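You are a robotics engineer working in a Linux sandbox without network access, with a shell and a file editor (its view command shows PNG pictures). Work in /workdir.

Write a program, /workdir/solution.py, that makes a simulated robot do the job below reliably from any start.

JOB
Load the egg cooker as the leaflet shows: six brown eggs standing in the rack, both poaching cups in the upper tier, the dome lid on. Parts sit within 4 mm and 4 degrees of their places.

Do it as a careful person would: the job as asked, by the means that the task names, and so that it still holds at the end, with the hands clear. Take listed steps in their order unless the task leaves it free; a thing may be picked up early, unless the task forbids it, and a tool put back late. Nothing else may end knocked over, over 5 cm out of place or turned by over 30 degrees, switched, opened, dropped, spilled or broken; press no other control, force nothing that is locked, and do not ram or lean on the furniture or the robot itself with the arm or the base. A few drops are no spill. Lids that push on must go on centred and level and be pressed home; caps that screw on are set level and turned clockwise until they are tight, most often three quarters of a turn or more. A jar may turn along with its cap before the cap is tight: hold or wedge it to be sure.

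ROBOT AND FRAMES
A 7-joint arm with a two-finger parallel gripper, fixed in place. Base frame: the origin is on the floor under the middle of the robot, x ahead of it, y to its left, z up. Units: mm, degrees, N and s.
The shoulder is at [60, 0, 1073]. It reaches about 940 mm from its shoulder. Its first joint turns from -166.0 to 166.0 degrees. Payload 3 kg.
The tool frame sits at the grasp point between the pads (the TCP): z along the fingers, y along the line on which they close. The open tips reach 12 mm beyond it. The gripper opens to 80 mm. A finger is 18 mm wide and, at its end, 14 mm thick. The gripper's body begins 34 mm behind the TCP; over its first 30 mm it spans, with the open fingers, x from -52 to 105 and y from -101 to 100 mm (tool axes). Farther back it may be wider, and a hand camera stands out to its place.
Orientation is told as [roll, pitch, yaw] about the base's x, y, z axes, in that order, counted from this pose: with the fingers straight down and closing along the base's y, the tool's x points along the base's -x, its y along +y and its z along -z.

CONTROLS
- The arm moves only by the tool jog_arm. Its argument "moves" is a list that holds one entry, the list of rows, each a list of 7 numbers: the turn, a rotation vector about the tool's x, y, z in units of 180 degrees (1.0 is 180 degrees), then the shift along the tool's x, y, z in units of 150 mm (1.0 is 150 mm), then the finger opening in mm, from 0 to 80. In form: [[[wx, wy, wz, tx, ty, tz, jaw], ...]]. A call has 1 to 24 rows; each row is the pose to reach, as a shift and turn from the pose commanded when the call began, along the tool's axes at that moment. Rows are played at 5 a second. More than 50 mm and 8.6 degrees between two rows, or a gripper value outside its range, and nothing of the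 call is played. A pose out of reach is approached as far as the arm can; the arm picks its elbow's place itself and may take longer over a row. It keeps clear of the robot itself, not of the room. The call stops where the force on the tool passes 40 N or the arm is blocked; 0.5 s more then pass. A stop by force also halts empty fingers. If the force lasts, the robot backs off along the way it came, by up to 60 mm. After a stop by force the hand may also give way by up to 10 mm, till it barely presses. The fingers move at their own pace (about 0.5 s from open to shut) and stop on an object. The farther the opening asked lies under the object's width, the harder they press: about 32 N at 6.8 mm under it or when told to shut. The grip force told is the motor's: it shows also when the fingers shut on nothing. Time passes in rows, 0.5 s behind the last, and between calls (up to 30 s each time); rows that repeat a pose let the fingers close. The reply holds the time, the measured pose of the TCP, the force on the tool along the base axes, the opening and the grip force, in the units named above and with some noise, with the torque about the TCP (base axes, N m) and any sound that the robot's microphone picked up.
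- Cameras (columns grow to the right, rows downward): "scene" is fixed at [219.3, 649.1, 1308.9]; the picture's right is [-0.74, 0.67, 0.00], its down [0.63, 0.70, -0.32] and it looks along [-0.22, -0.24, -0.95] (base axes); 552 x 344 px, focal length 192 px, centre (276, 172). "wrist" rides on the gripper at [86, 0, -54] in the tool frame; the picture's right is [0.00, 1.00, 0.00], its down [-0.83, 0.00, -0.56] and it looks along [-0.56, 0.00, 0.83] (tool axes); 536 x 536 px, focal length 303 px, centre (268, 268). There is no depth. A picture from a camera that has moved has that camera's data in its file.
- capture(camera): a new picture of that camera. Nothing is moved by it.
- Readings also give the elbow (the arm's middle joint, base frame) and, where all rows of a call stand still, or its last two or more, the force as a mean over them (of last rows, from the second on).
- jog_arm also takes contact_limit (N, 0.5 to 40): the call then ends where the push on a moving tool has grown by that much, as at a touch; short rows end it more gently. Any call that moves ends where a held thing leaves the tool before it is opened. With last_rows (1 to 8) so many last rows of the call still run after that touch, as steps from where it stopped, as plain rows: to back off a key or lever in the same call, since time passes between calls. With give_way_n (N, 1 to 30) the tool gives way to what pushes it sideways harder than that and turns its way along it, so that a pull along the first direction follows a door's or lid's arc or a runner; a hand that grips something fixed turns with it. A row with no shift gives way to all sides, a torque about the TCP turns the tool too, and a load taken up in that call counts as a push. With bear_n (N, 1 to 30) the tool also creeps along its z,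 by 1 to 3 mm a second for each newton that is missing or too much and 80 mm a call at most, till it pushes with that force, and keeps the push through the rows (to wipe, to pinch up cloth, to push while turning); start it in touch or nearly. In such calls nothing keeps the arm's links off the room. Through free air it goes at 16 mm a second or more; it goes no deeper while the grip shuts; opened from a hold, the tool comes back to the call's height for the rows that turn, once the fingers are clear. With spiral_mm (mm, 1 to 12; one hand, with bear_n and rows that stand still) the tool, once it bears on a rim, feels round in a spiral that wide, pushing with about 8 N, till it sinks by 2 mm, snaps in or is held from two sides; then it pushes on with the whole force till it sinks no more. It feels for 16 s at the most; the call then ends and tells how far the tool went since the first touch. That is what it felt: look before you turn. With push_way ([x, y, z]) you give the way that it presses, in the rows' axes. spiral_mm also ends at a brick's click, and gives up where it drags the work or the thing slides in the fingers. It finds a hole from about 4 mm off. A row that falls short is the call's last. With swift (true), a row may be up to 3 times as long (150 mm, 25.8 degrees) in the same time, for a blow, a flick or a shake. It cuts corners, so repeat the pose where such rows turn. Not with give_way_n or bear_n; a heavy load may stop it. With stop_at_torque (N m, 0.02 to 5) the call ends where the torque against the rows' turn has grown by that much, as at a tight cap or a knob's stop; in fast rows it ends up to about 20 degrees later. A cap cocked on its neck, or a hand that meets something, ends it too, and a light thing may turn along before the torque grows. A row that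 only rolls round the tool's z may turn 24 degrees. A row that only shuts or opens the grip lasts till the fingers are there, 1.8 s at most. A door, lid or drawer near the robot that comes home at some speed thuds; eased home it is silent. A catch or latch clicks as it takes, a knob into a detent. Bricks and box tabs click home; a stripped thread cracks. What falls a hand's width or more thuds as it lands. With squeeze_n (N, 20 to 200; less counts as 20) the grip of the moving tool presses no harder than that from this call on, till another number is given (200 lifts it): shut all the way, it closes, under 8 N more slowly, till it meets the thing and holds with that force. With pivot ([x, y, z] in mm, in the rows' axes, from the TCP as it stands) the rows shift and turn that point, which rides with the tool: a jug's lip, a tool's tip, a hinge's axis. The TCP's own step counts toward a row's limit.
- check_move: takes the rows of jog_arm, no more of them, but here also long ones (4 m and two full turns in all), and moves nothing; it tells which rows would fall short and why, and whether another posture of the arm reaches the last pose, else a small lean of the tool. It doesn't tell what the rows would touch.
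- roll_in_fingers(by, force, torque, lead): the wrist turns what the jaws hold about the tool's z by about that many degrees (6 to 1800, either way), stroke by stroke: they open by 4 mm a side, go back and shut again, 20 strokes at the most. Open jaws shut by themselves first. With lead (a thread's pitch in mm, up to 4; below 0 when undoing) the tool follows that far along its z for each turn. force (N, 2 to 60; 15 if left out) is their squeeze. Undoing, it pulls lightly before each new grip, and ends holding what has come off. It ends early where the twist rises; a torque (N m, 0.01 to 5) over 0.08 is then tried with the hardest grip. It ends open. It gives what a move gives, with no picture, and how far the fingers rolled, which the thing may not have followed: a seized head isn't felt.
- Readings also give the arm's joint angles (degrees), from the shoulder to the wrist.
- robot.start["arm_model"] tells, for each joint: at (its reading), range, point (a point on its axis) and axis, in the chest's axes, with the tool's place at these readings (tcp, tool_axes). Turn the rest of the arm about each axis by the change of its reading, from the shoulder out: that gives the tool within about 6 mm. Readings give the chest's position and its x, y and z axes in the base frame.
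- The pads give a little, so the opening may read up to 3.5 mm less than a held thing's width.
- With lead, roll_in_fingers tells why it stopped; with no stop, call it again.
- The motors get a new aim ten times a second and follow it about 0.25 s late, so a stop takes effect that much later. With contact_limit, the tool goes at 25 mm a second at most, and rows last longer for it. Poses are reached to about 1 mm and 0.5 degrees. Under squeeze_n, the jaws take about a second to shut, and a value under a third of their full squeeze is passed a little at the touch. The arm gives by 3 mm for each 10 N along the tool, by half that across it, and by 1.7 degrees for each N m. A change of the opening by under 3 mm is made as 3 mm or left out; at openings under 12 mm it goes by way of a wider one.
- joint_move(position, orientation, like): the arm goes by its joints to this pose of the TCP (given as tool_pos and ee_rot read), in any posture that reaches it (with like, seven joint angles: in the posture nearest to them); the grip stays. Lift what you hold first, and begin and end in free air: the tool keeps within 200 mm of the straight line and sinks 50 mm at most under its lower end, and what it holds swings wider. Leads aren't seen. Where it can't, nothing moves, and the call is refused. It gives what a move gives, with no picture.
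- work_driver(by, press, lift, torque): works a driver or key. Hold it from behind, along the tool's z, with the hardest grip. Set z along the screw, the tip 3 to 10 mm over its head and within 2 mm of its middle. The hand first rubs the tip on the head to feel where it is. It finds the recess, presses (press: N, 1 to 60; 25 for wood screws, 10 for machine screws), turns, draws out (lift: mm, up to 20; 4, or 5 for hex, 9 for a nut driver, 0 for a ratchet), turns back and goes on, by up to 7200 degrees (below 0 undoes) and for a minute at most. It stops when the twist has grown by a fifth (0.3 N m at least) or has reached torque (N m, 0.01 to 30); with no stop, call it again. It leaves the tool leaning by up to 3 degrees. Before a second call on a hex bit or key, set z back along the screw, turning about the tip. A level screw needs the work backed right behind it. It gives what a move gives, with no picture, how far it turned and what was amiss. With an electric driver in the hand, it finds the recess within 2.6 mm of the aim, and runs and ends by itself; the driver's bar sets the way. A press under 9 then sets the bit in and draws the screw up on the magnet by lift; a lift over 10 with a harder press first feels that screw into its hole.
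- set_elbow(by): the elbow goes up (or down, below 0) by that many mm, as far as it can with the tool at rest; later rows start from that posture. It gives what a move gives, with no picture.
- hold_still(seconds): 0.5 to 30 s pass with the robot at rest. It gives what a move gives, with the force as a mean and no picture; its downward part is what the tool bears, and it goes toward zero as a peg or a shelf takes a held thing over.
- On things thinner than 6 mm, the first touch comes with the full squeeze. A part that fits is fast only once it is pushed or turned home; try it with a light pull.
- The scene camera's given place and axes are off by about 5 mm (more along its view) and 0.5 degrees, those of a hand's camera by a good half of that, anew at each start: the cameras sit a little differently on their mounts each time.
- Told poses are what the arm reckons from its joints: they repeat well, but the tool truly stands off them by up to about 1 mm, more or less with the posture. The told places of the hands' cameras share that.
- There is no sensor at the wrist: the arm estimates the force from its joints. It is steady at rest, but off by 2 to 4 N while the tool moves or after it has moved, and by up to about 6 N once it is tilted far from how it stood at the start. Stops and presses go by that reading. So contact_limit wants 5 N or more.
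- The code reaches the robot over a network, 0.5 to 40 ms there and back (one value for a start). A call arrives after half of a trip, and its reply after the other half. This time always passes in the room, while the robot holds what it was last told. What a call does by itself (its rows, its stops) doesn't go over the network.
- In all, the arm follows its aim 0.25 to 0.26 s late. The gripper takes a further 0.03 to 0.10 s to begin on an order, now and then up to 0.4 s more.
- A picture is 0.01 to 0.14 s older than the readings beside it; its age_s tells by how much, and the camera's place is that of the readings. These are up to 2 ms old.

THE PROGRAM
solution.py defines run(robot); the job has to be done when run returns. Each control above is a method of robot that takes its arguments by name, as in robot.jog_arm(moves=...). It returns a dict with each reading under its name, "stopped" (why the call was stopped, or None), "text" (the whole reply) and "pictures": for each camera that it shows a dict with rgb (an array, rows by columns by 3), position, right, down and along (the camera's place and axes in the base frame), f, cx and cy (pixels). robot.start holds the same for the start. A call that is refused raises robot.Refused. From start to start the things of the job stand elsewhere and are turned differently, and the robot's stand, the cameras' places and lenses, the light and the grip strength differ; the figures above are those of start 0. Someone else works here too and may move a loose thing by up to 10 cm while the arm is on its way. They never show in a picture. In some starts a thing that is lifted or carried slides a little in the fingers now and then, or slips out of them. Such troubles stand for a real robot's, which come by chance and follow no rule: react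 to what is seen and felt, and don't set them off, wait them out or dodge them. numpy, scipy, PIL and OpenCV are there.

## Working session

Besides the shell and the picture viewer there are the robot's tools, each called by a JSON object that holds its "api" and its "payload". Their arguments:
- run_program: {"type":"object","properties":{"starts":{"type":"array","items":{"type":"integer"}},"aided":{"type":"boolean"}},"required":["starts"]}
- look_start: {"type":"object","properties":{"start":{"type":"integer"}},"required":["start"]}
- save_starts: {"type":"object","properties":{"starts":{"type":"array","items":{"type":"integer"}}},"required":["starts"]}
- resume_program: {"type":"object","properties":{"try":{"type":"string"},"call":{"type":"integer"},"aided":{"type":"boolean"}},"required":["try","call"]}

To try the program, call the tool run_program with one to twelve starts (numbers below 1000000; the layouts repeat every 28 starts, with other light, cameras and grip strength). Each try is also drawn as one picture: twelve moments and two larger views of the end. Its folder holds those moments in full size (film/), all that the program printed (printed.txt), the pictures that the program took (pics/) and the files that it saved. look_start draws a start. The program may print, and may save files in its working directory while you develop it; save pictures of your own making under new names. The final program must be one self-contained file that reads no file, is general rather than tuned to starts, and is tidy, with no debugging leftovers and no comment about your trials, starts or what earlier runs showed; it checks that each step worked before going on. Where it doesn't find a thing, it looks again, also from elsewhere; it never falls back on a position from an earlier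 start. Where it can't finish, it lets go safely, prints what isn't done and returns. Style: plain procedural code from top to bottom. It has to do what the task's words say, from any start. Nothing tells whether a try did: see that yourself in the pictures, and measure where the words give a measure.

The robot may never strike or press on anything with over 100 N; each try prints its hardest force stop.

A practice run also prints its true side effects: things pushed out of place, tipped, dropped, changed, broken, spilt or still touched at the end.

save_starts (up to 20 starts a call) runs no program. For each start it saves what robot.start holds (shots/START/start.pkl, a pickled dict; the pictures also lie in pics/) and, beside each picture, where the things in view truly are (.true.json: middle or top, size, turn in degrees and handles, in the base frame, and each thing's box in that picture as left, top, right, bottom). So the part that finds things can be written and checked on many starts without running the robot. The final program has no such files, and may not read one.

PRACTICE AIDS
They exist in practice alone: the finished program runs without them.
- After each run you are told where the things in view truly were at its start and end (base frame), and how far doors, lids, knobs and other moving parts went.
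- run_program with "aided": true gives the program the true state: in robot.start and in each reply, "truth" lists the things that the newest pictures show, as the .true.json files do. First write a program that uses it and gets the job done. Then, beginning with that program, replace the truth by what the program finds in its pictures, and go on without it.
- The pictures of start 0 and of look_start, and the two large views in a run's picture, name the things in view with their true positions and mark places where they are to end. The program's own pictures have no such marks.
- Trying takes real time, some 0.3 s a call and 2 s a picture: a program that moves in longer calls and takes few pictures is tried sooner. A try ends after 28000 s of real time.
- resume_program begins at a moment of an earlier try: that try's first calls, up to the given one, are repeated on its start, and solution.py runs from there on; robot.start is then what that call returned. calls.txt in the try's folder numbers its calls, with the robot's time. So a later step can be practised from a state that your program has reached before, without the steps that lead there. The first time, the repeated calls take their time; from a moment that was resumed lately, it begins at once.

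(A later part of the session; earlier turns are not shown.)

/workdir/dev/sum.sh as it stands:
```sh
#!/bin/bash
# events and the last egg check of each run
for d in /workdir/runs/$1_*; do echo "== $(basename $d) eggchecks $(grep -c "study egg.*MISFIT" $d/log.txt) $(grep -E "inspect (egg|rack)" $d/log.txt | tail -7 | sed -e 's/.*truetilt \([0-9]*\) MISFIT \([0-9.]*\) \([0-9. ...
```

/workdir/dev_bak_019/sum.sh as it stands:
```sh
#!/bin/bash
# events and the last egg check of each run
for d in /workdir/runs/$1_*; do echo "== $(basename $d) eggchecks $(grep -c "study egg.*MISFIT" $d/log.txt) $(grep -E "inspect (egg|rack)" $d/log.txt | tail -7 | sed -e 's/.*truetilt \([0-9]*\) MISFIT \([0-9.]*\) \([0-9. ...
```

```bash
cd /workdir && for d in runs/*; do [ -f $d/log.txt ] || continue; g=$(grep -E "DROP cup|GAP cup|HUNT cup" $d/log.txt | sed -e 's/yaw -\?[0-9.]* tilt([^)]*) ERR ([^)]*) yaw - //' | cut -c1-190); [ -n "$g" ] && { echo "== $d $(tail -1 $d/printed.txt)"; echo "$g"; }; done | head -150
```

```text
== runs/018_start22 The egg cooker is loaded.
 642.2 #94 GAP cup 57.3 -> 33.4 from [612. 235. 818.] to [476.7, 462.4, 969.8] taken [612. 235. 779.]
== runs/019_start27 The egg cooker is loaded.
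 347.5 #42 GAP cup 56.6 -> 68.6 from [356. 643. 911.] to [356.5, 643.0, 881.3] taken [639. 320. 778.]
 347.5 #42 DROP cup row 35 [356.5, 643.0, 881.3]
 366.1 #45 HUNT cup True [355.8 645.6 842.8] truetilt 0 share 0.85 [([564.0, 253.0, 762.0], 0), ([356.0, 643.0, 860.0], 0)]
 397.9 #49 GAP cup 57.4 -> 69.4 from [356. 644. 910.] to [356.7, 643.7, 880.2] taken [357. 644. 875.]
 397.9 #49 DROP cup row 23 [356.7, 643.7, 880.2]
 416.2 #52 HUNT cup True [356.6 644.7 843.4] truetilt 0 share 0.76 [([564.0, 253.0, 762.0], 0), ([356.0, 643.0, 860.0], 0)]
 440.3 #56 HUNT cup True [356.9 643.2 844.7] truetilt 0 share 0.78 [([564.0, 253.0, 762.0], 0), ([356.0, 643.0, 860.0], 0)]
 469.5 #60 GAP cup 57.4 -> 69.2 from [356. 644. 880.] to [356.7, 644.1, 873.6] taken [356. 643. 876.]
 469.5 #60 DROP cup row 31 [356.7, 644.1, 873.6]
 488.6 #63 HUNT cup True [356.3 646.5 842.9] truetilt 0 share 0.82 [([564.0, 253.0, 762.0], 0), ([356.0, 645.0, 860.0], 0)]
== runs/019_start30 Stopped: the cup could not be seated. Not done: cup, lid.
 342.2 #45 GAP cup 57.4 -> 69.4 from [679. 313. 818.] to [678.5, 312.8, 924.8] taken [679. 313. 779.]
 342.2 #45 DROP cup row 6 [678.5, 312.8, 924.8]
 360.3 #48 HUNT cup True [679.1 311.9 748.7] truetilt 0 share 0.93 [([612.0, 239.0, 762.0], 0), ([679.0, 313.0, 762.0], 0)]
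 392.1 #51 GAP cup 57.4 -> 69.2 from [374. 641. 977.] to [373.4, 640.7, 911.3] taken [679. 313. 779.]
 392.1 #51 DROP cup row 28 [373.4, 640.7, 911.3]
 409.8 #54 HUNT cup True [373.3 643.0 843.0] truetilt 0 share 0.79 [([612.0, 239.0, 762.0], 0), ([374.0, 641.0, 860.0], 0)]
 432.8 #56 GAP cup 57.1 -> 69.2 from [373. 641. 916.] to [373.6, 640.3, 976.4] taken [374. 641. 876.]
 432.8 #56 DROP cup row 9 [373.6, 640.3, 976.4]
 450.0 #59 HUNT cup False [373.6 640.3 846.1] truetilt 0 share 0.07 [([612.0, 239.0, 762.0], 0), ([373.0, 641.0, 860.0], 0)]
== runs/019_start31 Stopped: no cup was found. Not done: cup, lid.
 411.2 #52 GAP cup 57.3 -> 69.3 from [348. 621. 880.] to [347.1, 621.4, 873.4] taken [680. 314. 778.]
 411.2 #52 DROP cup row 40 [347.1, 621.4, 873.4]
 428.9 #55 HUNT cup False [347.1 621.4 747.7] truetilt 0 share 0.14 [([618.0, 237.0, 762.0], 0), ([347.0, 622.0, 860.0], 0)]
 503.9 #66 GAP cup 57.3 -> 69.3 from [618. 236. 818.] to [414.2, 525.5, 970.1] taken [618. 236. 778.]
 503.9 #66 DROP cup row 17 [414.2, 525.5, 970.1]
 523.9 #69 HUNT cup True [472.3 447.1 744.8] truetilt 0 share 0.86 [([473.0, 446.0, 762.0], 0), ([347.0, 622.0, 860.0], 0)]
 562.1 #74 GAP cup 56.6 -> 68.6 from [347. 621. 911.] to [346.7, 620.8, 911.0] taken [473. 445. 778.]
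 562.1 #74 DROP cup row 34 [346.7, 620.8, 911.0]
 579.8 #77 HUNT cup False [346.7 620.8 747.3] truetilt 0 share 0.09 [([347.0, 621.0, 873.0], 0), ([347.0, 622.0, 860.0], 0)]
== runs/020_start39 Stopped: no lid was found. Not done: lid.
 363.4 #44 GAP cup 57.4 -> 69.4 from [669. 309. 818.] to [490.3, 498.3, 969.7] taken [670. 309. 778.]
 363.4 #44 DROP cup row 15 [490.3, 498.3, 969.7]
 383.2 #47 HUNT cup True [554.4 430.6 749.0] truetilt 0 share 0.95 [([599.0, 237.0, 762.0], 0), ([554.0, 431.0, 762.0], 0)]
 411.8 #49 GAP cup 57.0 -> 68.6 from [554. 431. 818.] to [361.3, 633.2, 976.8] taken [555. 431. 778.]
 411.8 #49 DROP cup row 23 [361.3, 633.2, 976.8]
 432.9 #52 HUNT cup True [360.6 633.6 845.1] truetilt 0 share 0.83 [([599.0, 237.0, 762.0], 0), ([361.0, 633.0, 860.0], 0)]
 466.4 #56 GAP cup 57.4 -> 69.4 from [599. 237. 819.] to [584.2, 267.8, 961.3] taken [600. 237. 779.]
 466.4 #56 DROP cup row 9 [584.2, 267.8, 961.3]
 485.0 #59 HUNT cup True [600.6 236.9 748.8] truetilt 0 share 0.95 [([601.0, 237.0, 762.0], 0), ([361.0, 633.0, 860.0], 0)]
== runs/021_start36 The egg cooker is loaded.
 281.1 #34 GAP cup 57.0 -> 69.0 from [641. 319. 818.] to [508.8, 449.7, 966.3] taken [641. 319. 778.]
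 281.1 #34 DROP cup row 13 [508.8, 449.7, 966.3]
 301.5 #37 HUNT cup True [572.2 384.8 745.3] truetilt 0 share 0.84 [([572.0, 247.0, 762.0], 0), ([573.0, 385.0, 762.0], 0)]
== runs/021_start41 Stopped: no lid was found. Not done: lid.
 403.6 #49 GAP cup 56.4 -> 69.6 from [664. 318. 819.] to [543.0, 463.4, 966.8] taken [664. 319. 779.]
 403.6 #49 DROP cup row 13 [543.0, 463.4, 966.8]
 424.0 #52 HUNT cup True [602.9 390.2 749.2] truetilt 0 share 0.95 [([590.0, 252.0, 762.0], 0), ([603.0, 390.0, 762.0], 0)]
== runs/021_start42 The egg cooker is loaded.
 406.3 #43 GAP cup 57.1 -> 69.1 from [581. 248. 818.] to [515.7, 345.2, 963.4] taken [581. 248. 778.]
 406.3 #43 DROP cup row 11 [515.7, 345.2, 963.4]
 426.6 #46 HUNT cup True [579.4 250.2 748.9] truetilt 0 share 0.86 [([580.0, 248.0, 762.0], 0), ([655.0, 315.0, 762.0], 0)]
== runs/021_start43 Stopped: the hand can't get to where it should be. Not done: cup, lid.
 368.2 #44 GAP cup 56.6 -> 68.6 from [658. 323. 820.] to [415.3, 561.2, 971.9] taken [658. 323. 780.]
 368.2 #44 DROP cup row 17 [415.3, 561.2, 971.9]
 389.7 #47 HUNT cup True [471.6 517.6 745.9] truetilt 20 share 0.77 [([584.0, 255.0, 762.0], 0), ([470.0, 523.0, 759.0], 20)]
== runs/021_start44 The egg cooker is loaded.
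 272.9 #32 GAP cup 57.3 -> 69.3 from [671. 311. 818.] to [670.5, 310.9, 959.9] taken [671. 311. 778.]
 272.9 #32 DROP cup row 8 [670.5, 310.9, 959.9]
 292.6 #35 HUNT cup True [669.7 311.7 747.9] truetilt 0 share 0.96 [([601.0, 239.0, 762.0], 0), ([670.0, 312.0, 762.0], 0)]
== runs/021_start50 Stopped: no lid was found. Not done: lid.
 268.3 #31 GAP cup 57.5 -> 69.4 from [683. 307. 818.] to [440.5, 557.9, 972.6] taken [683. 307. 779.]
 268.3 #31 DROP cup row 17 [440.5, 557.9, 972.6]
 289.8 #34 HUNT cup True [517.1 478.0 748.8] truetilt 0 share 0.69 [([612.0, 236.0, 762.0], 0), ([517.0, 478.0, 762.0], 0)]
== runs/024_start43 The egg cooker is loaded.
 195.6 #26 GAP cup 56.6 -> 68.6 from [658. 323. 818.] to [333.7, 640.3, 974.7] taken [658. 323. 778.]
 195.6 #26 DROP cup row 22 [333.7, 640.3, 974.7]
 217.8 #29 HUNT cup True [327.5 655.5 849.0] truetilt 166 share 0.80 [([584.0, 255.0, 762.0], 0), ([330.0, 649.0, 879.0], 166)]
 242.7 #33 GAP cup 56.6 -> 68.5 from [335. 641. 912.] to [335.3, 640.9, 914.3] taken [331. 650. 881.]
 242.7 #33 DROP cup row 22 [335.3, 640.9, 914.3]
 262.7 #36 HUNT cup True [338.0 641.8 847.4] truetilt 180 share 0.81 [([584.0, 255.0, 762.0], 0), ([338.0, 638.0, 876.0], 180)]
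 292.6 #39 GAP cup 57.3 -> 69.3 from [335. 641. 976.] to [335.5, 640.1, 911.2] taken [338. 637. 876.]
 292.6 #39 DROP cup row 15 [335.5, 640.1, 911.2]
 311.6 #42 HUNT cup True [335.2 643.5 847.4] truetilt 180 share 0.79 [([584.0, 255.0, 762.0], 0), ([336.0, 640.0, 876.0], 180)]
 339.4 #46 GAP cup 56.9 -> 68.9 from [336. 640. 910.] to [336.6, 639.3, 910.5] taken [336. 639. 876.]
 339.4 #46 DROP cup row 18 [336.6, 639.3, 910.5]
 359.6 #49 HUNT cup True [335.3 644.5 846.9] truetilt 180 share 0.68 [([584.0, 255.0, 762.0], 0), ([336.0, 641.0, 876.0], 180)]
== runs/024_start45 The egg cooker is loaded.
 184.0 #26 GAP cup 57.4 -> 69.4 from [657. 309. 818.] to [400.1, 633.5, 974.8] taken [657. 309. 778.]
 184.0 #26 DROP cup row 19 [400.1, 633.5, 974.8]
 206.7 #29 HUNT cup False [400.1 633.5 748.2] truetilt 0 share 0.00 [([587.0, 238.0, 762.0], 0), ([561.0, 401.0, 762.0], 0)]
 273.8 #37 GAP cup 57.0 -> 68.8 from [377. 665. 976.] to [376.5, 665.2, 910.9] taken [561. 401. 778.]
 273.8 #37 DROP cup row 23 [376.5, 665.2, 910.9]
 292.6 #40 HUNT cup True [375.8 667.6 842.3] truetilt 0 share 0.77 [([587.0, 238.0, 762.0], 0), ([376.0, 665.0, 860.0], 0)]
 325.1 #44 GAP cup 57.4 -> 69.4 from [588. 238. 818.] to [461.6, 525.4, 972.1] taken [588. 238. 778.]
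 325.1 #44 DROP cup row 16 [461.6, 525.4, 972.1]
 345.7 #47 HUNT cup True [497.7 441.1 748.3] truetilt 0 share 0.87 [([498.0, 446.0, 762.0], 0), ([376.0, 665.0, 860.0], 0)]
 368.4 #49 GAP cup 57.4 -> 69.1 from [498. 445. 818.] to [464.6, 520.6, 967.4] taken [498. 445. 778.]
 368.4 #49 DROP cup row 13 [464.6, 520.6, 967.4]
 388.7 #52 HUNT cup True [478.8 490.2 746.5] truetilt 0 share 0.82 [([479.0, 492.0, 762.0], 0), ([376.0, 665.0, 860.0], 0)]
== runs/024_start47 Stopped: the hand can't get to where it should be. Not done: cup, lid.
 191.4 #25 GAP cup 57.1 -> 69.1 from [662. 309. 819.] to [355.7, 588.3, 974.6] taken [662. 309. 779.]
 191.4 #25 DROP cup row 19 [355.7, 588.3, 974.6]
 212.5 #28 HUNT cup False [355.7 588.3 748.4] truetilt 0 share 0.00 [([588.0, 241.0, 762.0], 0), ([529.0, 326.0, 762.0], 0)]
 276.8 #35 GAP cup 56.7 -> 68.7 from [529. 327. 819.] to [428.6, 471.0, 968.6] taken [530. 327. 779.]
 276.8 #35 DROP cup row 13 [428.6, 471.0, 968.6]
 297.2 #38 HUNT cup True [477.5 401.6 745.3] truetilt 0 share 0.79 [([588.0, 241.0, 762.0], 0), ([476.0, 403.0, 762.0], 0)]
 320.1 #40 GAP cup 57.1 -> 69.3 from [476. 403. 818.] to [361.4, 566.9, 973.3] taken [476. 403. 778.]
 320.1 #40 DROP cup row 15 [361.4, 566.9, 973.3]
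 340.4 #43 HUNT cup True [428.4 471.5 736.7] truetilt 169 share 0.53 [([588.0, 241.0, 762.0], 0), ([434.0, 477.0, 760.0], 169)]
 408.8 #52 HUNT cup True [427.3 483.2 737.2] truetilt 169 share 0.55 [([588.0, 241.0, 762.0], 0), ([434.0, 477.0, 760.0], 169)]
== runs/024_start48 Stopped: the cup could not be seated. Not done: cup, lid.
 193.4 #26 GAP cup 57.1 -> 69.3 from [664. 315. 818.] to [375.2, 650.7, 974.9] taken [664. 316. 778.]
 193.4 #26 DROP cup row 22 [375.2, 650.7, 974.9]
 215.1 #29 HUNT cup True [366.7 663.2 848.5] truetilt 167 share 0.71 [([599.0, 241.0, 762.0], 0), ([371.0, 658.0, 879.0], 167)]
 249.1 #34 HUNT cup True [366.8 662.9 848.6] truetilt 167 share 0.73 [([599.0, 241.0, 762.0], 0), ([371.0, 658.0, 879.0], 167)]
 273.9 #37 GAP cup 56.7 -> 68.7 from [376. 651. 975.] to [375.9, 652.3, 909.6] taken [370. 658. 878.]
 273.9 #37 DROP cup row 16 [375.9, 652.3, 909.6]
 291.1 #40 HUNT cup True [375.5 655.4 846.9] truetilt 180 share 0.79 [([599.0, 241.0, 762.0], 0), ([377.0, 652.0, 876.0], 180)]
 336.3 #47 HUNT cup True [375.5 655.3 847.0] truetilt 180 share 0.79 [([599.0, 241.0, 762.0], 0), ([377.0, 652.0, 876.0], 180)]
 371.0 #52 HUNT cup True [375.7 655.6 847.1] truetilt 180 share 0.70 [([599.0, 241.0, 762.0], 0), ([377.0, 652.0, 876.0], 180)]
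 395.9 #56 GAP cup 57.1 -> 69.1 from [376. 652. 909.] to [376.9, 651.6, 910.3] taken [377. 651. 876.]
 395.9 #56 DROP cup row 19 [376.9, 651.6, 910.3]
 416.1 #59 HUNT cup True [375.9 656.1 846.9] truetilt 180 share 0.83 [([599.0, 241.0, 762.0], 0), ([378.0, 652.0, 876.0], 180)]
 445.4 #61 GAP cup 57.3 -> 69.3 from [377. 652. 915.] to [376.3, 652.0, 973.0] taken [377. 652. 875.]
 445.4 #61 DROP cup row 13 [376.3, 652.0, 973.0]
 464.1 #64 HUNT cup True [371.4 657.3 846.7] truetilt 180 share 0.79 [([599.0, 241.0, 762.0], 0), ([373.0, 654.0, 876.0], 180)]
 498.3 #69 HUNT cup True [371.1 657.0 847.0] truetilt 180 share 0.82 [([599.0, 241.0, 762.0], 0), ([373.0, 654.0, 876.0], 180)]
 533.2 #74 HUNT cup True [371.9 657.4 846.9] truetilt 180 share 0.79 [([599.0, 241.0, 762.0], 0), ([373.0, 654.0, 876.0], 180)]
 567.9 #79 HUNT cup True [371.6 657.5 846.9] truetilt 180 share 0.76 [([599.0, 241.0, 762.0], 0), ([373.0, 654.0, 876.0], 180)]
 604.2 #84 HUNT cup True [371.7 657.0 846.9] truetilt 180 share 0.77 [([599.0, 241.0, 762.0], 0), ([373.0, 654.0, 876.0], 180)]
== runs/024_start49 Stopped: the hand can't get to where it should be. Not done: cup, lid.
 204.1 #27 GAP cup 57.1 -> 69.2 from [669. 296. 818.] to [382.9, 603.5, 975.0] taken [670. 296. 778.]
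 204.1 #27 DROP cup row 19 [382.9, 603.5, 975.0]
 225.4 #30 HUNT cup True [463.6 500.5 736.9] truetilt 0 share 0.73 [([596.0, 228.0, 762.0], 0), ([464.0, 499.0, 754.0], 0)]
== runs/026_start46 The egg cooker is loaded.
1110.2 #165 GAP cup 56.7 -> 39.4 from [657. 314. 818.] to [588.4, 421.9, 959.0] taken [657. 314. 778.]
1129.8 #168 HUNT cup True [619.3 378.9 746.6] truetilt 0 share 0.85 [([580.0, 250.0, 762.0], 0), ([619.0, 378.0, 762.0], 0)]
1223.6 #179 HUNT cup True [519.9 310.9 748.3] truetilt 0 share 0.86 [([521.0, 313.0, 762.0], 0), ([418.0, 694.0, 860.0], 0)]
1246.0 #181 GAP cup 56.7 -> 27.5 from [521. 313. 818.] to [500.6, 477.6, 960.2] taken [521. 313. 778.]
1266.5 #184 HUNT cup True [508.2 422.8 748.7] truetilt 0 share 0.89 [([507.0, 426.0, 762.0], 0), ([418.0, 694.0, 860.0], 0)]
== runs/027_start62 The egg cooker is loaded.
 616.1 #89 HUNT cup True [644.1 310.6 748.5] truetilt 0 share 0.91 [([570.0, 246.0, 762.0], 0), ([645.0, 311.0, 762.0], 0)]
```

```bash
cd /workdir && for d in runs/01[1-8]_* runs/026_* runs/027_*; do [ -f $d/log.txt ] || continue; g=$(grep -E "MOVED" $d/log.txt | cut -c1-150); [ -n "$g" ] && { echo "== $d $(tail -1 $d/printed.txt)"; echo "$g"; }; done | head -80; cat dev/exp_push.py; head -30 runs/024_start47/calls.txt
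```

```text
== runs/016_start7 The egg cooker is loaded.
 561.7 #83 MOVED? poaching cup [611.0, 297.0, 762.0] -41.0 0 74
== runs/017_start12 Stopped: no cup was found. Not done: cup, lid.
 107.4 #18 MOVED? egg rack [246.0, 839.0, 773.0] -32.0 0 30
== runs/017_start14 The egg cooker is loaded.
 641.8 #94 MOVED? poaching cup [617.0, 301.0, 762.0] -49.0 0 40
== runs/017_start16 The egg cooker is loaded.
  16.3 #2 MOVED? egg cooker base [399.0, 615.0, 770.0] -52.0 0 54
  18.3 #3 MOVED? egg cooker base [432.0, 644.0, 770.0] -52.0 0 44
== runs/018_start22 The egg cooker is loaded.
 655.1 #95 MOVED? poaching cup [502.0, 417.0, 762.0] -33.0 0 212
 761.4 #111 MOVED? dome lid [603.0, 449.0, 789.0] -44.0 0 88
== runs/026_start46 The egg cooker is loaded.
 124.4 #16 MOVED? egg cooker base [448.0, 664.0, 770.0] -43.0 0 91
 124.4 #16 MOVED? egg rack [281.0, 872.0, 773.0] -34.0 0 25
1121.5 #166 MOVED? poaching cup [619.0, 378.0, 762.0] -35.0 0 74
1215.3 #177 MOVED? poaching cup [521.0, 313.0, 762.0] -47.0 0 86
1258.1 #182 MOVED? poaching cup [507.0, 426.0, 762.0] -20.0 0 114
== runs/026_start51 Stopped: the rack could not be seated. Not done: rack, egg, tier, cup, lid.
 131.8 #13 MOVED? egg cooker base [470.0, 676.0, 770.0] -52.0 0 150
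 131.8 #13 MOVED? egg rack [282.0, 885.0, 773.0] -29.0 0 34
== runs/026_start52 The egg cooker is loaded.
 124.1 #16 MOVED? egg cooker base [444.0, 649.0, 770.0] -49.0 0 95
 124.1 #16 MOVED? egg rack [283.0, 874.0, 773.0] -28.0 0 17
== runs/026_start53 The egg cooker is loaded.
 121.5 #13 MOVED? egg cooker base [451.0, 680.0, 770.0] -49.0 0 128
 121.5 #13 MOVED? egg rack [279.0, 877.0, 773.0] -31.0 0 31
== runs/027_start57 The egg cooker is loaded.
  89.1 #15 MOVED? egg rack [275.0, 803.0, 773.0] -34.0 0 48
== runs/027_start65 The egg cooker is loaded.
 605.9 #83 MOVED? poaching cup [697.0, 408.0, 762.0] -41.0 0 91

# ================= practice: push the rack or the base outward first
_install = install
_done = []
def install(kind, slot):
    if not _done:
        _done.append(1)
        seed = int(state.robot.start["pictures"]["scene"]["rgb"].astype(int).sum())
        rng = np.random.default_rng(seed)
        if "rack" in PUSH:
            rack = the("rack"); study(rack, 0); out = azimuth(rack.pose[0]); ax = hand_axes(out, 42, 180)
            want = rng.uniform(*PUSH["rack"]); d = want - apart(rack.pose[0], state.shoulder)
            state.jaw = 0; p = rack.pose[0] + 42 * UP - 26 * heading(out)
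            travel(raised((p, ax), 50)); lower((p, ax), 0, 8)
            g = (p + (d + 6.5) * heading(out), ax); follow(line(state.aim, g, 2) + [g, g]); follow(line(state.aim, (p, ax), 5)); rise(60)
            _log("PUSHED rack to", want)
        if "base" in PUSH:
            base = the("base"); out = 45; ax = hand_axes(out, 0, 90)
            want = rng.uniform(*PUSH["base"]); d = 0
            while apart(base.pose[0] + d * heading(out), state.shoulder) < want: d += 1
            state.jaw = 40; p = base.pose[0] + 60 * UP - 91 * heading(out)
            travel(raised((p, ax), 50)); lower((p, ax), 0, 8); set_fingers(0, squeeze_n=70)
            up = raised((p, ax), 8); g = (up[0] + d * heading(out), ax); end = raised(g, -8)
            follow(line(state.aim, up, 2) + line(up, g, 4) + line(g, end, 2) + [end, end]); set_fingers(40); rise(60)
            _log("PUSHED base to", want)
    _install(kind, slot)
1 5.7 s jog_arm
2 10.3 s jog_arm
3 11.5 s jog_arm
4 11.5 s capture
5 15.7 s jog_arm
6 15.7 s capture
7 17.9 s jog_arm
8 17.9 s capture
9 22.0 s jog_arm
10 22.0 s capture
11 26.0 s jog_arm
12 26.0 s capture
13 30.1 s jog_arm
14 30.1 s capture
15 35.9 s jog_arm
16 40.4 s jog_arm
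17 43.1 s jog_arm
18 43.1 s capture
19 52.5 s jog_arm
20 52.5 s capture
21 58.6 s jog_arm
22 58.6 s capture
23 62.7 s jog_arm
24 62.7 s capture
25 66.6 s jog_arm
26 66.6 s capture
27 71.0 s jog_arm
28 71.1 s capture
29 76.6 s jog_arm
30 77.6 s jog_arm
```

{"api": "run_program", "payload": {"starts": [66,67,68,69,70,71,72,73,74,75,76,77], "aided": true}}

```text
start 66: the program ran to its end; ended at 928 s after 464 calls; force stops 0; side effects: none; picture: runs/028_start66/film.png
truly, at the start (base frame, mm): egg cooker base middle [414.0, 620.0, 770.0], turned -28.0 degrees; egg rack middle [268.0, 851.0, 773.0], turned -34.0 degrees; brown egg middle [66.0, 743.0, 783.0], turned -47.0 degrees; brown egg middle [109.0, 698.0, 783.0], turned -47.0 degrees; brown egg middle [152.0, 654.0, 783.0], turned -47.0 degrees; brown egg middle [110.0, 786.0, 783.0], turned -47.0 degrees; brown egg middle [154.0, 741.0, 783.0], turned -47.0 degrees; brown egg middle [197.0, 697.0, 783.0], turned -47.0 degrees; upper tier middle [515.0, 356.0, 801.0], turned -25.0 degrees; poaching cup middle [611.0, 225.0, 762.0], turned -45.0 degrees; poaching cup middle [681.0, 296.0, 762.0], turned -45.0 degrees; dome lid middle [661.0, 503.0, 789.0], turned -45.0 degrees; black cutting board middle [628.0, 391.0, 744.0], turned -45.0 degrees
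truly, at the end (base frame, mm): egg cooker base middle [414.0, 620.0, 770.0], turned -28.0 degrees; egg rack middle [414.0, 621.0, 809.0], turned -88.0 degrees; upper tier middle [415.0, 621.0, 845.0], turned -28.0 degrees; poaching cup middle [454.0, 601.0, 860.0], turned 41.0 degrees; poaching cup middle [376.0, 642.0, 860.0], turned 29.0 degrees; dome lid middle [415.0, 621.0, 903.0], turned -25.0 degrees; egg cooker leaflet middle [663.0, 860.0, 873.0], turned -36.0 degrees; grey cutting board middle [203.0, 789.0, 744.0], turned -46.0 degrees; pink egg holder middle [132.0, 720.0, 756.0], turned -46.0 degrees
The egg cooker is loaded.

start 67: the program ran to its end; ended at 804 s after 408 calls; force stops 0; side effects: none; picture: runs/028_start67/film.png
truly, at the start (base frame, mm): egg cooker base middle [393.0, 603.0, 770.0], turned -42.0 degrees; egg rack middle [281.0, 835.0, 773.0], turned -37.0 degrees; brown egg middle [74.0, 736.0, 783.0], turned -49.0 degrees; brown egg middle [115.0, 689.0, 783.0], turned -49.0 degrees; brown egg middle [156.0, 643.0, 783.0], turned -49.0 degrees; brown egg middle [121.0, 777.0, 783.0], turned -49.0 degrees; brown egg middle [162.0, 730.0, 783.0], turned -49.0 degrees; brown egg middle [203.0, 684.0, 783.0], turned -49.0 degrees; upper tier middle [502.0, 366.0, 801.0], turned -24.0 degrees; poaching cup middle [599.0, 237.0, 762.0], turned -44.0 degrees; poaching cup middle [669.0, 309.0, 762.0], turned -44.0 degrees; dome lid middle [647.0, 516.0, 789.0], turned -44.0 degrees; pink egg holder middle [139.0, 710.0, 756.0], turned -49.0 degrees
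truly, at the end (base frame, mm): egg cooker base middle [393.0, 603.0, 770.0], turned -42.0 degrees; egg rack middle [394.0, 605.0, 809.0], turned -42.0 degrees; brown egg middle [405.0, 655.0, 807.0], turned -76.0 degrees; upper tier middle [394.0, 604.0, 845.0], turned -42.0 degrees; poaching cup middle [426.0, 575.0, 860.0], turned 25.0 degrees; poaching cup middle [361.0, 634.0, 860.0], turned 22.0 degrees; dome lid middle [394.0, 604.0, 903.0], turned -23.0 degrees; grey cutting board middle [214.0, 775.0, 744.0], turned -49.0 degrees; egg cooker leaflet middle [598.0, 878.0, 873.0], turned -43.0 degrees; pink egg holder middle [139.0, 710.0, 756.0], turned -48.0 degrees; black cutting board middle [615.0, 404.0, 744.0], turned -44.0 degrees
The egg cooker is loaded.

start 68: the program ran to its end; ended at 782 s after 394 calls; force stops 0; side effects: none; picture: runs/028_start68/film.png
truly, at the start (base frame, mm): egg cooker base middle [403.0, 590.0, 770.0], turned -26.0 degrees; egg rack middle [269.0, 858.0, 773.0], turned -32.0 degrees; brown egg middle [70.0, 744.0, 783.0], turned -45.0 degrees; brown egg middle [115.0, 701.0, 783.0], turned -45.0 degrees; brown egg middle [159.0, 658.0, 783.0], turned -45.0 degrees; brown egg middle [114.0, 789.0, 783.0], turned -45.0 degrees; brown egg middle [158.0, 745.0, 783.0], turned -45.0 degrees; brown egg middle [202.0, 702.0, 783.0], turned -45.0 degrees; upper tier middle [522.0, 359.0, 801.0], turned -28.0 degrees; poaching cup middle [611.0, 224.0, 762.0], turned -48.0 degrees; poaching cup middle [685.0, 291.0, 762.0], turned -48.0 degrees; dome lid middle [675.0, 499.0, 789.0], turned -48.0 degrees
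truly, at the end (base frame, mm): egg cooker base middle [403.0, 590.0, 770.0], turned -26.0 degrees; egg rack middle [403.0, 591.0, 809.0], turned -86.0 degrees; upper tier middle [403.0, 590.0, 845.0], turned -26.0 degrees; poaching cup middle [443.0, 572.0, 860.0], turned 41.0 degrees; poaching cup middle [363.0, 610.0, 860.0], turned 35.0 degrees; dome lid middle [403.0, 591.0, 903.0], turned -28.0 degrees; grey cutting board middle [206.0, 794.0, 744.0], turned -44.0 degrees; pink egg holder middle [136.0, 723.0, 756.0], turned -45.0 degrees; egg cooker leaflet middle [668.0, 839.0, 873.0], turned -49.0 degrees; black cutting board middle [636.0, 389.0, 744.0], turned -48.0 degrees
The egg cooker is loaded.

start 69: the program ran to its end; ended at 772 s after 399 calls; force stops 0; side effects: none; picture: runs/028_start69/film.png
truly, at the start (base frame, mm): egg cooker base middle [396.0, 630.0, 770.0], turned -57.0 degrees; egg rack middle [268.0, 851.0, 773.0], turned -35.0 degrees; brown egg middle [65.0, 745.0, 783.0], turned -47.0 degrees; brown egg middle [107.0, 700.0, 783.0], turned -48.0 degrees; brown egg middle [150.0, 655.0, 783.0], turned -48.0 degrees; brown egg middle [110.0, 788.0, 783.0], turned -47.0 degrees; brown egg middle [152.0, 743.0, 783.0], turned -47.0 degrees; brown egg middle [195.0, 698.0, 783.0], turned -47.0 degrees; upper tier middle [501.0, 387.0, 801.0], turned -28.0 degrees; poaching cup middle [590.0, 252.0, 762.0], turned -48.0 degrees; poaching cup middle [664.0, 319.0, 762.0], turned -48.0 degrees; dome lid middle [656.0, 526.0, 789.0], turned -48.0 degrees; pink egg holder middle [130.0, 721.0, 756.0], turned -47.0 degrees; grey cutting board middle [203.0, 790.0, 744.0], turned -47.0 degrees
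truly, at the end (base frame, mm): egg cooker base middle [396.0, 630.0, 770.0], turned -57.0 degrees; egg rack middle [397.0, 631.0, 809.0], turned -58.0 degrees; brown egg middle [449.0, 633.0, 807.0], turned -44.0 degrees; upper tier middle [396.0, 630.0, 845.0], turned -58.0 degrees; poaching cup middle [420.0, 594.0, 860.0], turned 3.0 degrees; poaching cup middle [373.0, 668.0, 860.0], turned -4.0 degrees; dome lid middle [396.0, 631.0, 903.0], turned -21.0 degrees; grey cutting board middle [203.0, 790.0, 744.0], turned -47.0 degrees; pink egg holder middle [129.0, 722.0, 756.0], turned -47.0 degrees; egg cooker leaflet middle [694.0, 857.0, 873.0], turned -49.0 degrees; black cutting board middle [616.0, 417.0, 744.0], turned -48.0 degrees
The egg cooker is loaded.

start 70: the program ran to its end; ended at 815 s after 424 calls; force stops 0; side effects: none; picture: runs/028_start70/film.png
truly, at the start (base frame, mm): egg cooker base middle [347.0, 600.0, 770.0], turned -50.0 degrees; egg rack middle [260.0, 850.0, 773.0], turned -34.0 degrees; brown egg middle [58.0, 743.0, 783.0], turned -47.0 degrees; brown egg middle [101.0, 698.0, 783.0], turned -47.0 degrees; brown egg middle [143.0, 653.0, 783.0], turned -47.0 degrees; brown egg middle [103.0, 786.0, 783.0], turned -47.0 degrees; brown egg middle [145.0, 741.0, 783.0], turned -47.0 degrees; brown egg middle [188.0, 696.0, 783.0], turned -47.0 degrees; upper tier middle [492.0, 384.0, 801.0], turned -28.0 degrees; poaching cup middle [581.0, 248.0, 762.0], turned -48.0 degrees; poaching cup middle [655.0, 315.0, 762.0], turned -48.0 degrees; dome lid middle [647.0, 523.0, 789.0], turned -48.0 degrees; pink egg holder middle [123.0, 719.0, 756.0], turned -46.0 degrees
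truly, at the end (base frame, mm): egg cooker base middle [347.0, 600.0, 770.0], turned -50.0 degrees; egg rack middle [348.0, 601.0, 809.0], turned -50.0 degrees; brown egg middle [365.0, 650.0, 807.0], turned -83.0 degrees; upper tier middle [347.0, 601.0, 845.0], turned -50.0 degrees; poaching cup middle [376.0, 568.0, 860.0], turned 10.0 degrees; poaching cup middle [319.0, 636.0, 860.0], turned 7.0 degrees; dome lid middle [347.0, 601.0, 903.0], turned -23.0 degrees; pink egg holder middle [124.0, 721.0, 756.0], turned -46.0 degrees; grey cutting board middle [195.0, 788.0, 744.0], turned -46.0 degrees
The egg cooker is loaded.

start 71: the program ran to its end; ended at 839 s after 441 calls; force stops 0; side effects: none; picture: runs/028_start71/film.png
truly, at the start (base frame, mm): egg cooker base middle [361.0, 604.0, 770.0], turned -55.0 degrees; egg rack middle [257.0, 859.0, 773.0], turned -32.0 degrees; brown egg middle [58.0, 745.0, 783.0], turned -45.0 degrees; brown egg middle [103.0, 701.0, 783.0], turned -45.0 degrees; brown egg middle [147.0, 658.0, 783.0], turned -45.0 degrees; brown egg middle [102.0, 789.0, 783.0], turned -45.0 degrees; brown egg middle [146.0, 746.0, 783.0], turned -45.0 degrees; brown egg middle [190.0, 702.0, 783.0], turned -45.0 degrees; upper tier middle [494.0, 391.0, 801.0], turned -28.0 degrees; poaching cup middle [584.0, 255.0, 762.0], turned -48.0 degrees; poaching cup middle [658.0, 323.0, 762.0], turned -48.0 degrees; dome lid middle [648.0, 531.0, 789.0], turned -48.0 degrees
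truly, at the end (base frame, mm): egg cooker base middle [361.0, 604.0, 770.0], turned -55.0 degrees; egg rack middle [361.0, 605.0, 809.0], turned -55.0 degrees; brown egg middle [412.0, 610.0, 807.0], turned -41.0 degrees; upper tier middle [361.0, 605.0, 845.0], turned -55.0 degrees; poaching cup middle [386.0, 569.0, 860.0], turned 5.0 degrees; poaching cup middle [336.0, 641.0, 860.0], turned 2.0 degrees; dome lid middle [362.0, 605.0, 903.0], turned -25.0 degrees; pink egg holder middle [125.0, 723.0, 756.0], turned -44.0 degrees; grey cutting board middle [194.0, 795.0, 744.0], turned -44.0 degrees; black cutting board middle [609.0, 421.0, 744.0], turned -48.0 degrees
The egg cooker is loaded.

start 72: the program ran to its end; ended at 818 s after 421 calls; force stops 0; side effects: none; picture: runs/028_start72/film.png
truly, at the start (base frame, mm): egg cooker base middle [361.0, 577.0, 770.0], turned -50.0 degrees; egg rack middle [275.0, 839.0, 773.0], turned -30.0 degrees; brown egg middle [81.0, 716.0, 783.0], turned -43.0 degrees; brown egg middle [127.0, 675.0, 783.0], turned -43.0 degrees; brown egg middle [173.0, 633.0, 783.0], turned -43.0 degrees; brown egg middle [122.0, 762.0, 783.0], turned -43.0 degrees; brown egg middle [168.0, 721.0, 783.0], turned -43.0 degrees; brown egg middle [214.0, 679.0, 783.0], turned -43.0 degrees; upper tier middle [503.0, 369.0, 801.0], turned -24.0 degrees; poaching cup middle [601.0, 239.0, 762.0], turned -44.0 degrees; poaching cup middle [670.0, 311.0, 762.0], turned -44.0 degrees; dome lid middle [648.0, 518.0, 789.0], turned -44.0 degrees; pink egg holder middle [148.0, 698.0, 756.0], turned -42.0 degrees
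truly, at the end (base frame, mm): egg cooker base middle [361.0, 577.0, 770.0], turned -50.0 degrees; egg rack middle [361.0, 578.0, 809.0], turned -50.0 degrees; upper tier middle [362.0, 577.0, 845.0], turned -49.0 degrees; poaching cup middle [391.0, 544.0, 860.0], turned 15.0 degrees; poaching cup middle [333.0, 610.0, 860.0], turned 15.0 degrees; dome lid middle [361.0, 577.0, 903.0], turned -21.0 degrees; pink egg holder middle [147.0, 698.0, 756.0], turned -42.0 degrees; grey cutting board middle [215.0, 772.0, 744.0], turned -42.0 degrees; black cutting board middle [616.0, 406.0, 744.0], turned -44.0 degrees
The egg cooker is loaded.

start 73: the program ran to its end; ended at 802 s after 397 calls; force stops 0; side effects: none; picture: runs/028_start73/film.png
truly, at the start (base frame, mm): egg cooker base middle [404.0, 631.0, 770.0], turned -50.0 degrees; egg rack middle [268.0, 844.0, 773.0], turned -32.0 degrees; brown egg middle [71.0, 727.0, 783.0], turned -44.0 degrees; brown egg middle [116.0, 684.0, 783.0], turned -44.0 degrees; brown egg middle [161.0, 642.0, 783.0], turned -44.0 degrees; brown egg middle [113.0, 772.0, 783.0], turned -44.0 degrees; brown egg middle [158.0, 729.0, 783.0], turned -44.0 degrees; brown egg middle [203.0, 687.0, 783.0], turned -44.0 degrees; upper tier middle [491.0, 368.0, 801.0], turned -24.0 degrees; poaching cup middle [587.0, 238.0, 762.0], turned -44.0 degrees; poaching cup middle [657.0, 309.0, 762.0], turned -44.0 degrees; dome lid middle [636.0, 516.0, 789.0], turned -44.0 degrees
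truly, at the end (base frame, mm): egg cooker base middle [404.0, 631.0, 770.0], turned -50.0 degrees; egg rack middle [403.0, 632.0, 809.0], turned -51.0 degrees; upper tier middle [404.0, 631.0, 845.0], turned -50.0 degrees; poaching cup middle [432.0, 598.0, 860.0], turned 13.0 degrees; poaching cup middle [376.0, 666.0, 860.0], turned 7.0 degrees; dome lid middle [404.0, 632.0, 903.0], turned -23.0 degrees; grey cutting board middle [206.0, 779.0, 744.0], turned -44.0 degrees; egg cooker leaflet middle [696.0, 797.0, 873.0], turned -40.0 degrees; pink egg holder middle [137.0, 708.0, 756.0], turned -43.0 degrees; black cutting board middle [604.0, 404.0, 744.0], turned -44.0 degrees
The egg cooker is loaded.

start 74: the program ran to its end; ended at 814 s after 431 calls; force stops 0; side effects: none; picture: runs/028_start74/film.png
truly, at the start (base frame, mm): egg cooker base middle [385.0, 599.0, 770.0], turned -44.0 degrees; egg rack middle [275.0, 848.0, 773.0], turned -33.0 degrees; brown egg middle [74.0, 738.0, 783.0], turned -46.0 degrees; brown egg middle [117.0, 694.0, 783.0], turned -46.0 degrees; brown egg middle [161.0, 649.0, 783.0], turned -46.0 degrees; brown egg middle [118.0, 781.0, 783.0], turned -46.0 degrees; brown egg middle [162.0, 737.0, 783.0], turned -46.0 degrees; brown egg middle [205.0, 693.0, 783.0], turned -46.0 degrees; upper tier middle [497.0, 389.0, 801.0], turned -30.0 degrees; poaching cup middle [580.0, 250.0, 762.0], turned -50.0 degrees; poaching cup middle [657.0, 314.0, 762.0], turned -50.0 degrees; dome lid middle [656.0, 522.0, 789.0], turned -50.0 degrees; black cutting board middle [613.0, 414.0, 744.0], turned -50.0 degrees
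truly, at the end (base frame, mm): egg cooker base middle [385.0, 599.0, 770.0], turned -44.0 degrees; egg rack middle [385.0, 600.0, 809.0], turned -45.0 degrees; upper tier middle [384.0, 599.0, 845.0], turned -44.0 degrees; poaching cup middle [416.0, 570.0, 860.0], turned 16.0 degrees; poaching cup middle [353.0, 631.0, 860.0], turned 5.0 degrees; dome lid middle [384.0, 599.0, 903.0], turned -28.0 degrees; grey cutting board middle [211.0, 785.0, 744.0], turned -45.0 degrees; pink egg holder middle [140.0, 718.0, 756.0], turned -45.0 degrees; black cutting board middle [613.0, 414.0, 744.0], turned -50.0 degrees; egg cooker leaflet middle [658.0, 869.0, 873.0], turned -46.0 degrees
The egg cooker is loaded.

start 75: the program ran to its end; ended at 938 s after 478 calls; force stops 0; side effects: none; picture: runs/028_start75/film.png
truly, at the start (base frame, mm): egg cooker base middle [362.0, 586.0, 770.0], turned -37.0 degrees; egg rack middle [276.0, 850.0, 773.0], turned -32.0 degrees; brown egg middle [78.0, 735.0, 783.0], turned -45.0 degrees; brown egg middle [123.0, 692.0, 783.0], turned -45.0 degrees; brown egg middle [167.0, 649.0, 783.0], turned -45.0 degrees; brown egg middle [121.0, 779.0, 783.0], turned -45.0 degrees; brown egg middle [166.0, 736.0, 783.0], turned -45.0 degrees; brown egg middle [210.0, 693.0, 783.0], turned -45.0 degrees; upper tier middle [499.0, 376.0, 801.0], turned -27.0 degrees; poaching cup middle [588.0, 241.0, 762.0], turned -47.0 degrees; poaching cup middle [662.0, 309.0, 762.0], turned -47.0 degrees; dome lid middle [652.0, 517.0, 789.0], turned -47.0 degrees
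truly, at the end (base frame, mm): egg cooker base middle [362.0, 586.0, 770.0], turned -37.0 degrees; egg rack middle [363.0, 588.0, 809.0], turned -38.0 degrees; upper tier middle [363.0, 587.0, 845.0], turned -37.0 degrees; poaching cup middle [398.0, 561.0, 860.0], turned 23.0 degrees; poaching cup middle [328.0, 614.0, 860.0], turned 23.0 degrees; dome lid middle [362.0, 586.0, 903.0], turned -25.0 degrees; pink egg holder middle [145.0, 716.0, 756.0], turned -43.0 degrees; grey cutting board middle [214.0, 785.0, 744.0], turned -44.0 degrees; black cutting board middle [613.0, 407.0, 744.0], turned -47.0 degrees
The egg cooker is loaded.

start 76: the program ran to its end; ended at 988 s after 518 calls; force stops 0; side effects: none; picture: runs/028_start76/film.png
truly, at the start (base frame, mm): egg cooker base middle [408.0, 620.0, 770.0], turned -44.0 degrees; egg rack middle [277.0, 846.0, 773.0], turned -36.0 degrees; brown egg middle [71.0, 745.0, 783.0], turned -49.0 degrees; brown egg middle [113.0, 699.0, 783.0], turned -49.0 degrees; brown egg middle [154.0, 652.0, 783.0], turned -49.0 degrees; brown egg middle [117.0, 786.0, 783.0], turned -49.0 degrees; brown egg middle [159.0, 740.0, 783.0], turned -49.0 degrees; brown egg middle [200.0, 694.0, 783.0], turned -49.0 degrees; upper tier middle [495.0, 365.0, 801.0], turned -21.0 degrees; poaching cup middle [599.0, 241.0, 762.0], turned -41.0 degrees; poaching cup middle [664.0, 316.0, 762.0], turned -41.0 degrees; dome lid middle [632.0, 521.0, 789.0], turned -41.0 degrees; pink egg holder middle [136.0, 719.0, 756.0], turned -48.0 degrees
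truly, at the end (base frame, mm): egg cooker base middle [408.0, 620.0, 770.0], turned -44.0 degrees; egg rack middle [409.0, 621.0, 809.0], turned -45.0 degrees; upper tier middle [409.0, 621.0, 845.0], turned -44.0 degrees; poaching cup middle [440.0, 590.0, 860.0], turned 22.0 degrees; poaching cup middle [377.0, 653.0, 860.0], turned 23.0 degrees; dome lid middle [409.0, 621.0, 903.0], turned -22.0 degrees; grey cutting board middle [210.0, 786.0, 744.0], turned -48.0 degrees; egg cooker leaflet middle [613.0, 897.0, 873.0], turned -44.0 degrees; pink egg holder middle [136.0, 719.0, 756.0], turned -48.0 degrees; black cutting board middle [605.0, 408.0, 744.0], turned -41.0 degrees
The egg cooker is loaded.

start 77: the program ran to its end; ended at 1001 s after 505 calls; force stops 0; side effects: none; picture: runs/028_start77/film.png
truly, at the start (base frame, mm): egg cooker base middle [386.0, 599.0, 770.0], turned -47.0 degrees; egg rack middle [280.0, 852.0, 773.0], turned -34.0 degrees; brown egg middle [77.0, 745.0, 783.0], turned -47.0 degrees; brown egg middle [120.0, 700.0, 783.0], turned -47.0 degrees; brown egg middle [163.0, 655.0, 783.0], turned -47.0 degrees; brown egg middle [122.0, 787.0, 783.0], turned -47.0 degrees; brown egg middle [165.0, 743.0, 783.0], turned -47.0 degrees; brown egg middle [208.0, 698.0, 783.0], turned -47.0 degrees; upper tier middle [506.0, 363.0, 801.0], turned -27.0 degrees; poaching cup middle [596.0, 228.0, 762.0], turned -47.0 degrees; poaching cup middle [670.0, 297.0, 762.0], turned -47.0 degrees; dome lid middle [658.0, 504.0, 789.0], turned -47.0 degrees; black cutting board middle [620.0, 394.0, 744.0], turned -47.0 degrees
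truly, at the end (base frame, mm): egg cooker base middle [386.0, 599.0, 770.0], turned -47.0 degrees; egg rack middle [387.0, 600.0, 809.0], turned -47.0 degrees; upper tier middle [387.0, 600.0, 845.0], turned -47.0 degrees; poaching cup middle [417.0, 568.0, 860.0], turned 29.0 degrees; poaching cup middle [358.0, 632.0, 860.0], turned 4.0 degrees; dome lid middle [387.0, 601.0, 903.0], turned -21.0 degrees; grey cutting board middle [215.0, 790.0, 744.0], turned -46.0 degrees; pink egg holder middle [143.0, 722.0, 756.0], turned -46.0 degrees; black cutting board middle [620.0, 394.0, 744.0], turned -47.0 degrees
The egg cooker is loaded.
```

```bash
cd /workdir && dev/sum.sh 028
```

```text
== 028_start66 eggchecks 10 0(1.6,0.2) 0(0.2,1.2) 2(0.3,2.0) 2(0.5,2.1) 1(0.2,0.6) 1(0.6,0.8) 0(0.4,2.4)  The egg cooker is loaded.
== 028_start67 eggchecks 6 0(1.3,0.3) 2(0.7,1.6) 1(0.4,1.4) 2(0.4,1.8) 1(0.3,0.4) 1(0.2,1.0) 1(0.4,1.4)  The egg cooker is loaded.
== 028_start68 eggchecks 6 0(1.6,0.5) 1(0.6,0.4) 3(0.5,2.3) 1(0.4,0.6) 2(0.3,2.2) 0(0.2,1.9) 2(0.1,1.2)  The egg cooker is loaded.
== 028_start69 eggchecks 6 0(1.6,0.6) 1(0.4,0.5) 1(0.4,1.2) 2(0.1,1.4) 1(0.3,0.5) 1(0.3,1.8) 2(0.3,0.7)  The egg cooker is loaded.
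== 028_start70 eggchecks 7 0(1.2,0.1) 1(0.1,0.6) 0(0.2,1.2) 2(0.4,1.8) 1(0.2,2.0) 0(0.2,0.4) 3(0.3,2.6)  The egg cooker is loaded.
== 028_start71 eggchecks 7 0(1.1,0.2) 0(0.1,1.7) 1(0.4,0.4) 2(0.4,0.9) 1(0.3,0.6) 3(0.3,2.5) 1(0.3,1.5)  The egg cooker is loaded.
== 028_start72 eggchecks 6 0(1.3,0.8) 2(0.3,1.2) 1(0.2,1.1) 2(0.4,1.7) 2(0.1,1.7) 1(0.3,1.4) 0(0.1,1.0)  The egg cooker is loaded.
== 028_start73 eggchecks 6 0(1.5,0.8) 2(0.0,2.3) 1(0.3,0.7) 2(0.2,0.9) 1(0.3,0.3) 2(0.2,1.7) 0(0.1,1.4)  The egg cooker is loaded.
  90.1 #15 MOVED? egg rack [238.0, 842.0, 773.0] -32.0 0 30
== 028_start74 eggchecks 7 0(1.3,0.7) 1(0.4,0.7) 1(0.2,0.9) 1(0.3,1.8) 2(0.2,1.1) 2(0.1,2.3) 1(0.1,0.4)  The egg cooker is loaded.
== 028_start75 eggchecks 9 0(1.6,0.3) 2(0.6,2.1) 3(0.2,1.5) 1(0.2,1.9) 1(0.3,0.6) 0(0.3,1.5) 0(0.2,0.7)  The egg cooker is loaded.
== 028_start76 eggchecks 10 0(1.4,0.6) 1(0.4,0.6) 2(0.2,1.8) 1(0.4,1.2) 2(0.2,1.4) 0(0.1,1.9) 1(0.2,1.0)  The egg cooker is loaded.
== 028_start77 eggchecks 7 0(1.0,0.3) 1(0.4,1.9) 2(0.2,0.9) 0(0.3,0.2) 1(0.4,1.3) 1(0.2,0.8) 1(0.1,0.5)  The egg cooker is loaded.
 722.2 #100 STOP stopped in row 3: the held thing left the tool; the commanded pose is now the measured one [597.1, 227.4, 918.7] 27.4 [-0.2, -1.1, -2.9]
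 722.2 #100 GAP cup 57.4 -> 27.4 from [596. 228. 818.] to [597.1, 227.4, 918.7] taken [596. 228. 778.]
 723.9 #100 SLIPPED in put [597.1, 227.4, 918.7] 27.4
 741.9 #103 HUNT cup True [594.6 229.0 748.7] yaw 0.0 tilt(0.9 1.0) ERR (-0.2 -0.8 1.2) yaw - truetilt 0 share 0.91 [([595.0, 230.0, 762.0], 0), ([357.0, 632.0, 860.0], 0)]
 766.9 #105 STOP stopped in row 11: the held thing left the tool; the commanded pose is now the measured one [508.5, 393.5, 960.0] 32.9 [1.4, 0.0, -0.2]
 766.9 #105 GAP cup 57.0 -> 32.9 from [595. 229. 819.] to [508.5, 393.5, 960.0] taken [595. 229. 778.]
 766.9 #105 SOUND ['heard: thud']
 770.0 #105 SLIPPED in put [508.5, 393.5, 960.0] 32.9
 779.4 #106 MOVED? poaching cup [533.0, 348.0, 762.0] -27.0 0 136
 787.8 #108 HUNT cup True [535.5 343.6 747.9] yaw 0.0 tilt(-3.3 9.4) ERR (1.7 -2.0 0.2) yaw - truetilt 0 share 0.67 [([533.0, 348.0, 762.0], 0), ([357.0, 632.0, 860.0], 0)]
 807.0 #110 STOP stopped in row 6: the held thing left the tool; the commanded pose is now the measured one [533.6, 347.3, 818.6] 47.4 [1.1, -0.3, -2.5]
 808.9 #110 SLIPPED in take [533.6, 347.3, 818.6] 47.4
 826.9 #113 HUNT cup True [535.6 344.2 747.2] yaw -0.0 tilt(-2.0 7.1) ERR (1.1 -2.0 -0.4) yaw - truetilt 0 share 0.78 [([534.0, 348.0, 762.0], 0), ([357.0, 632.0, 860.0], 0)]
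```

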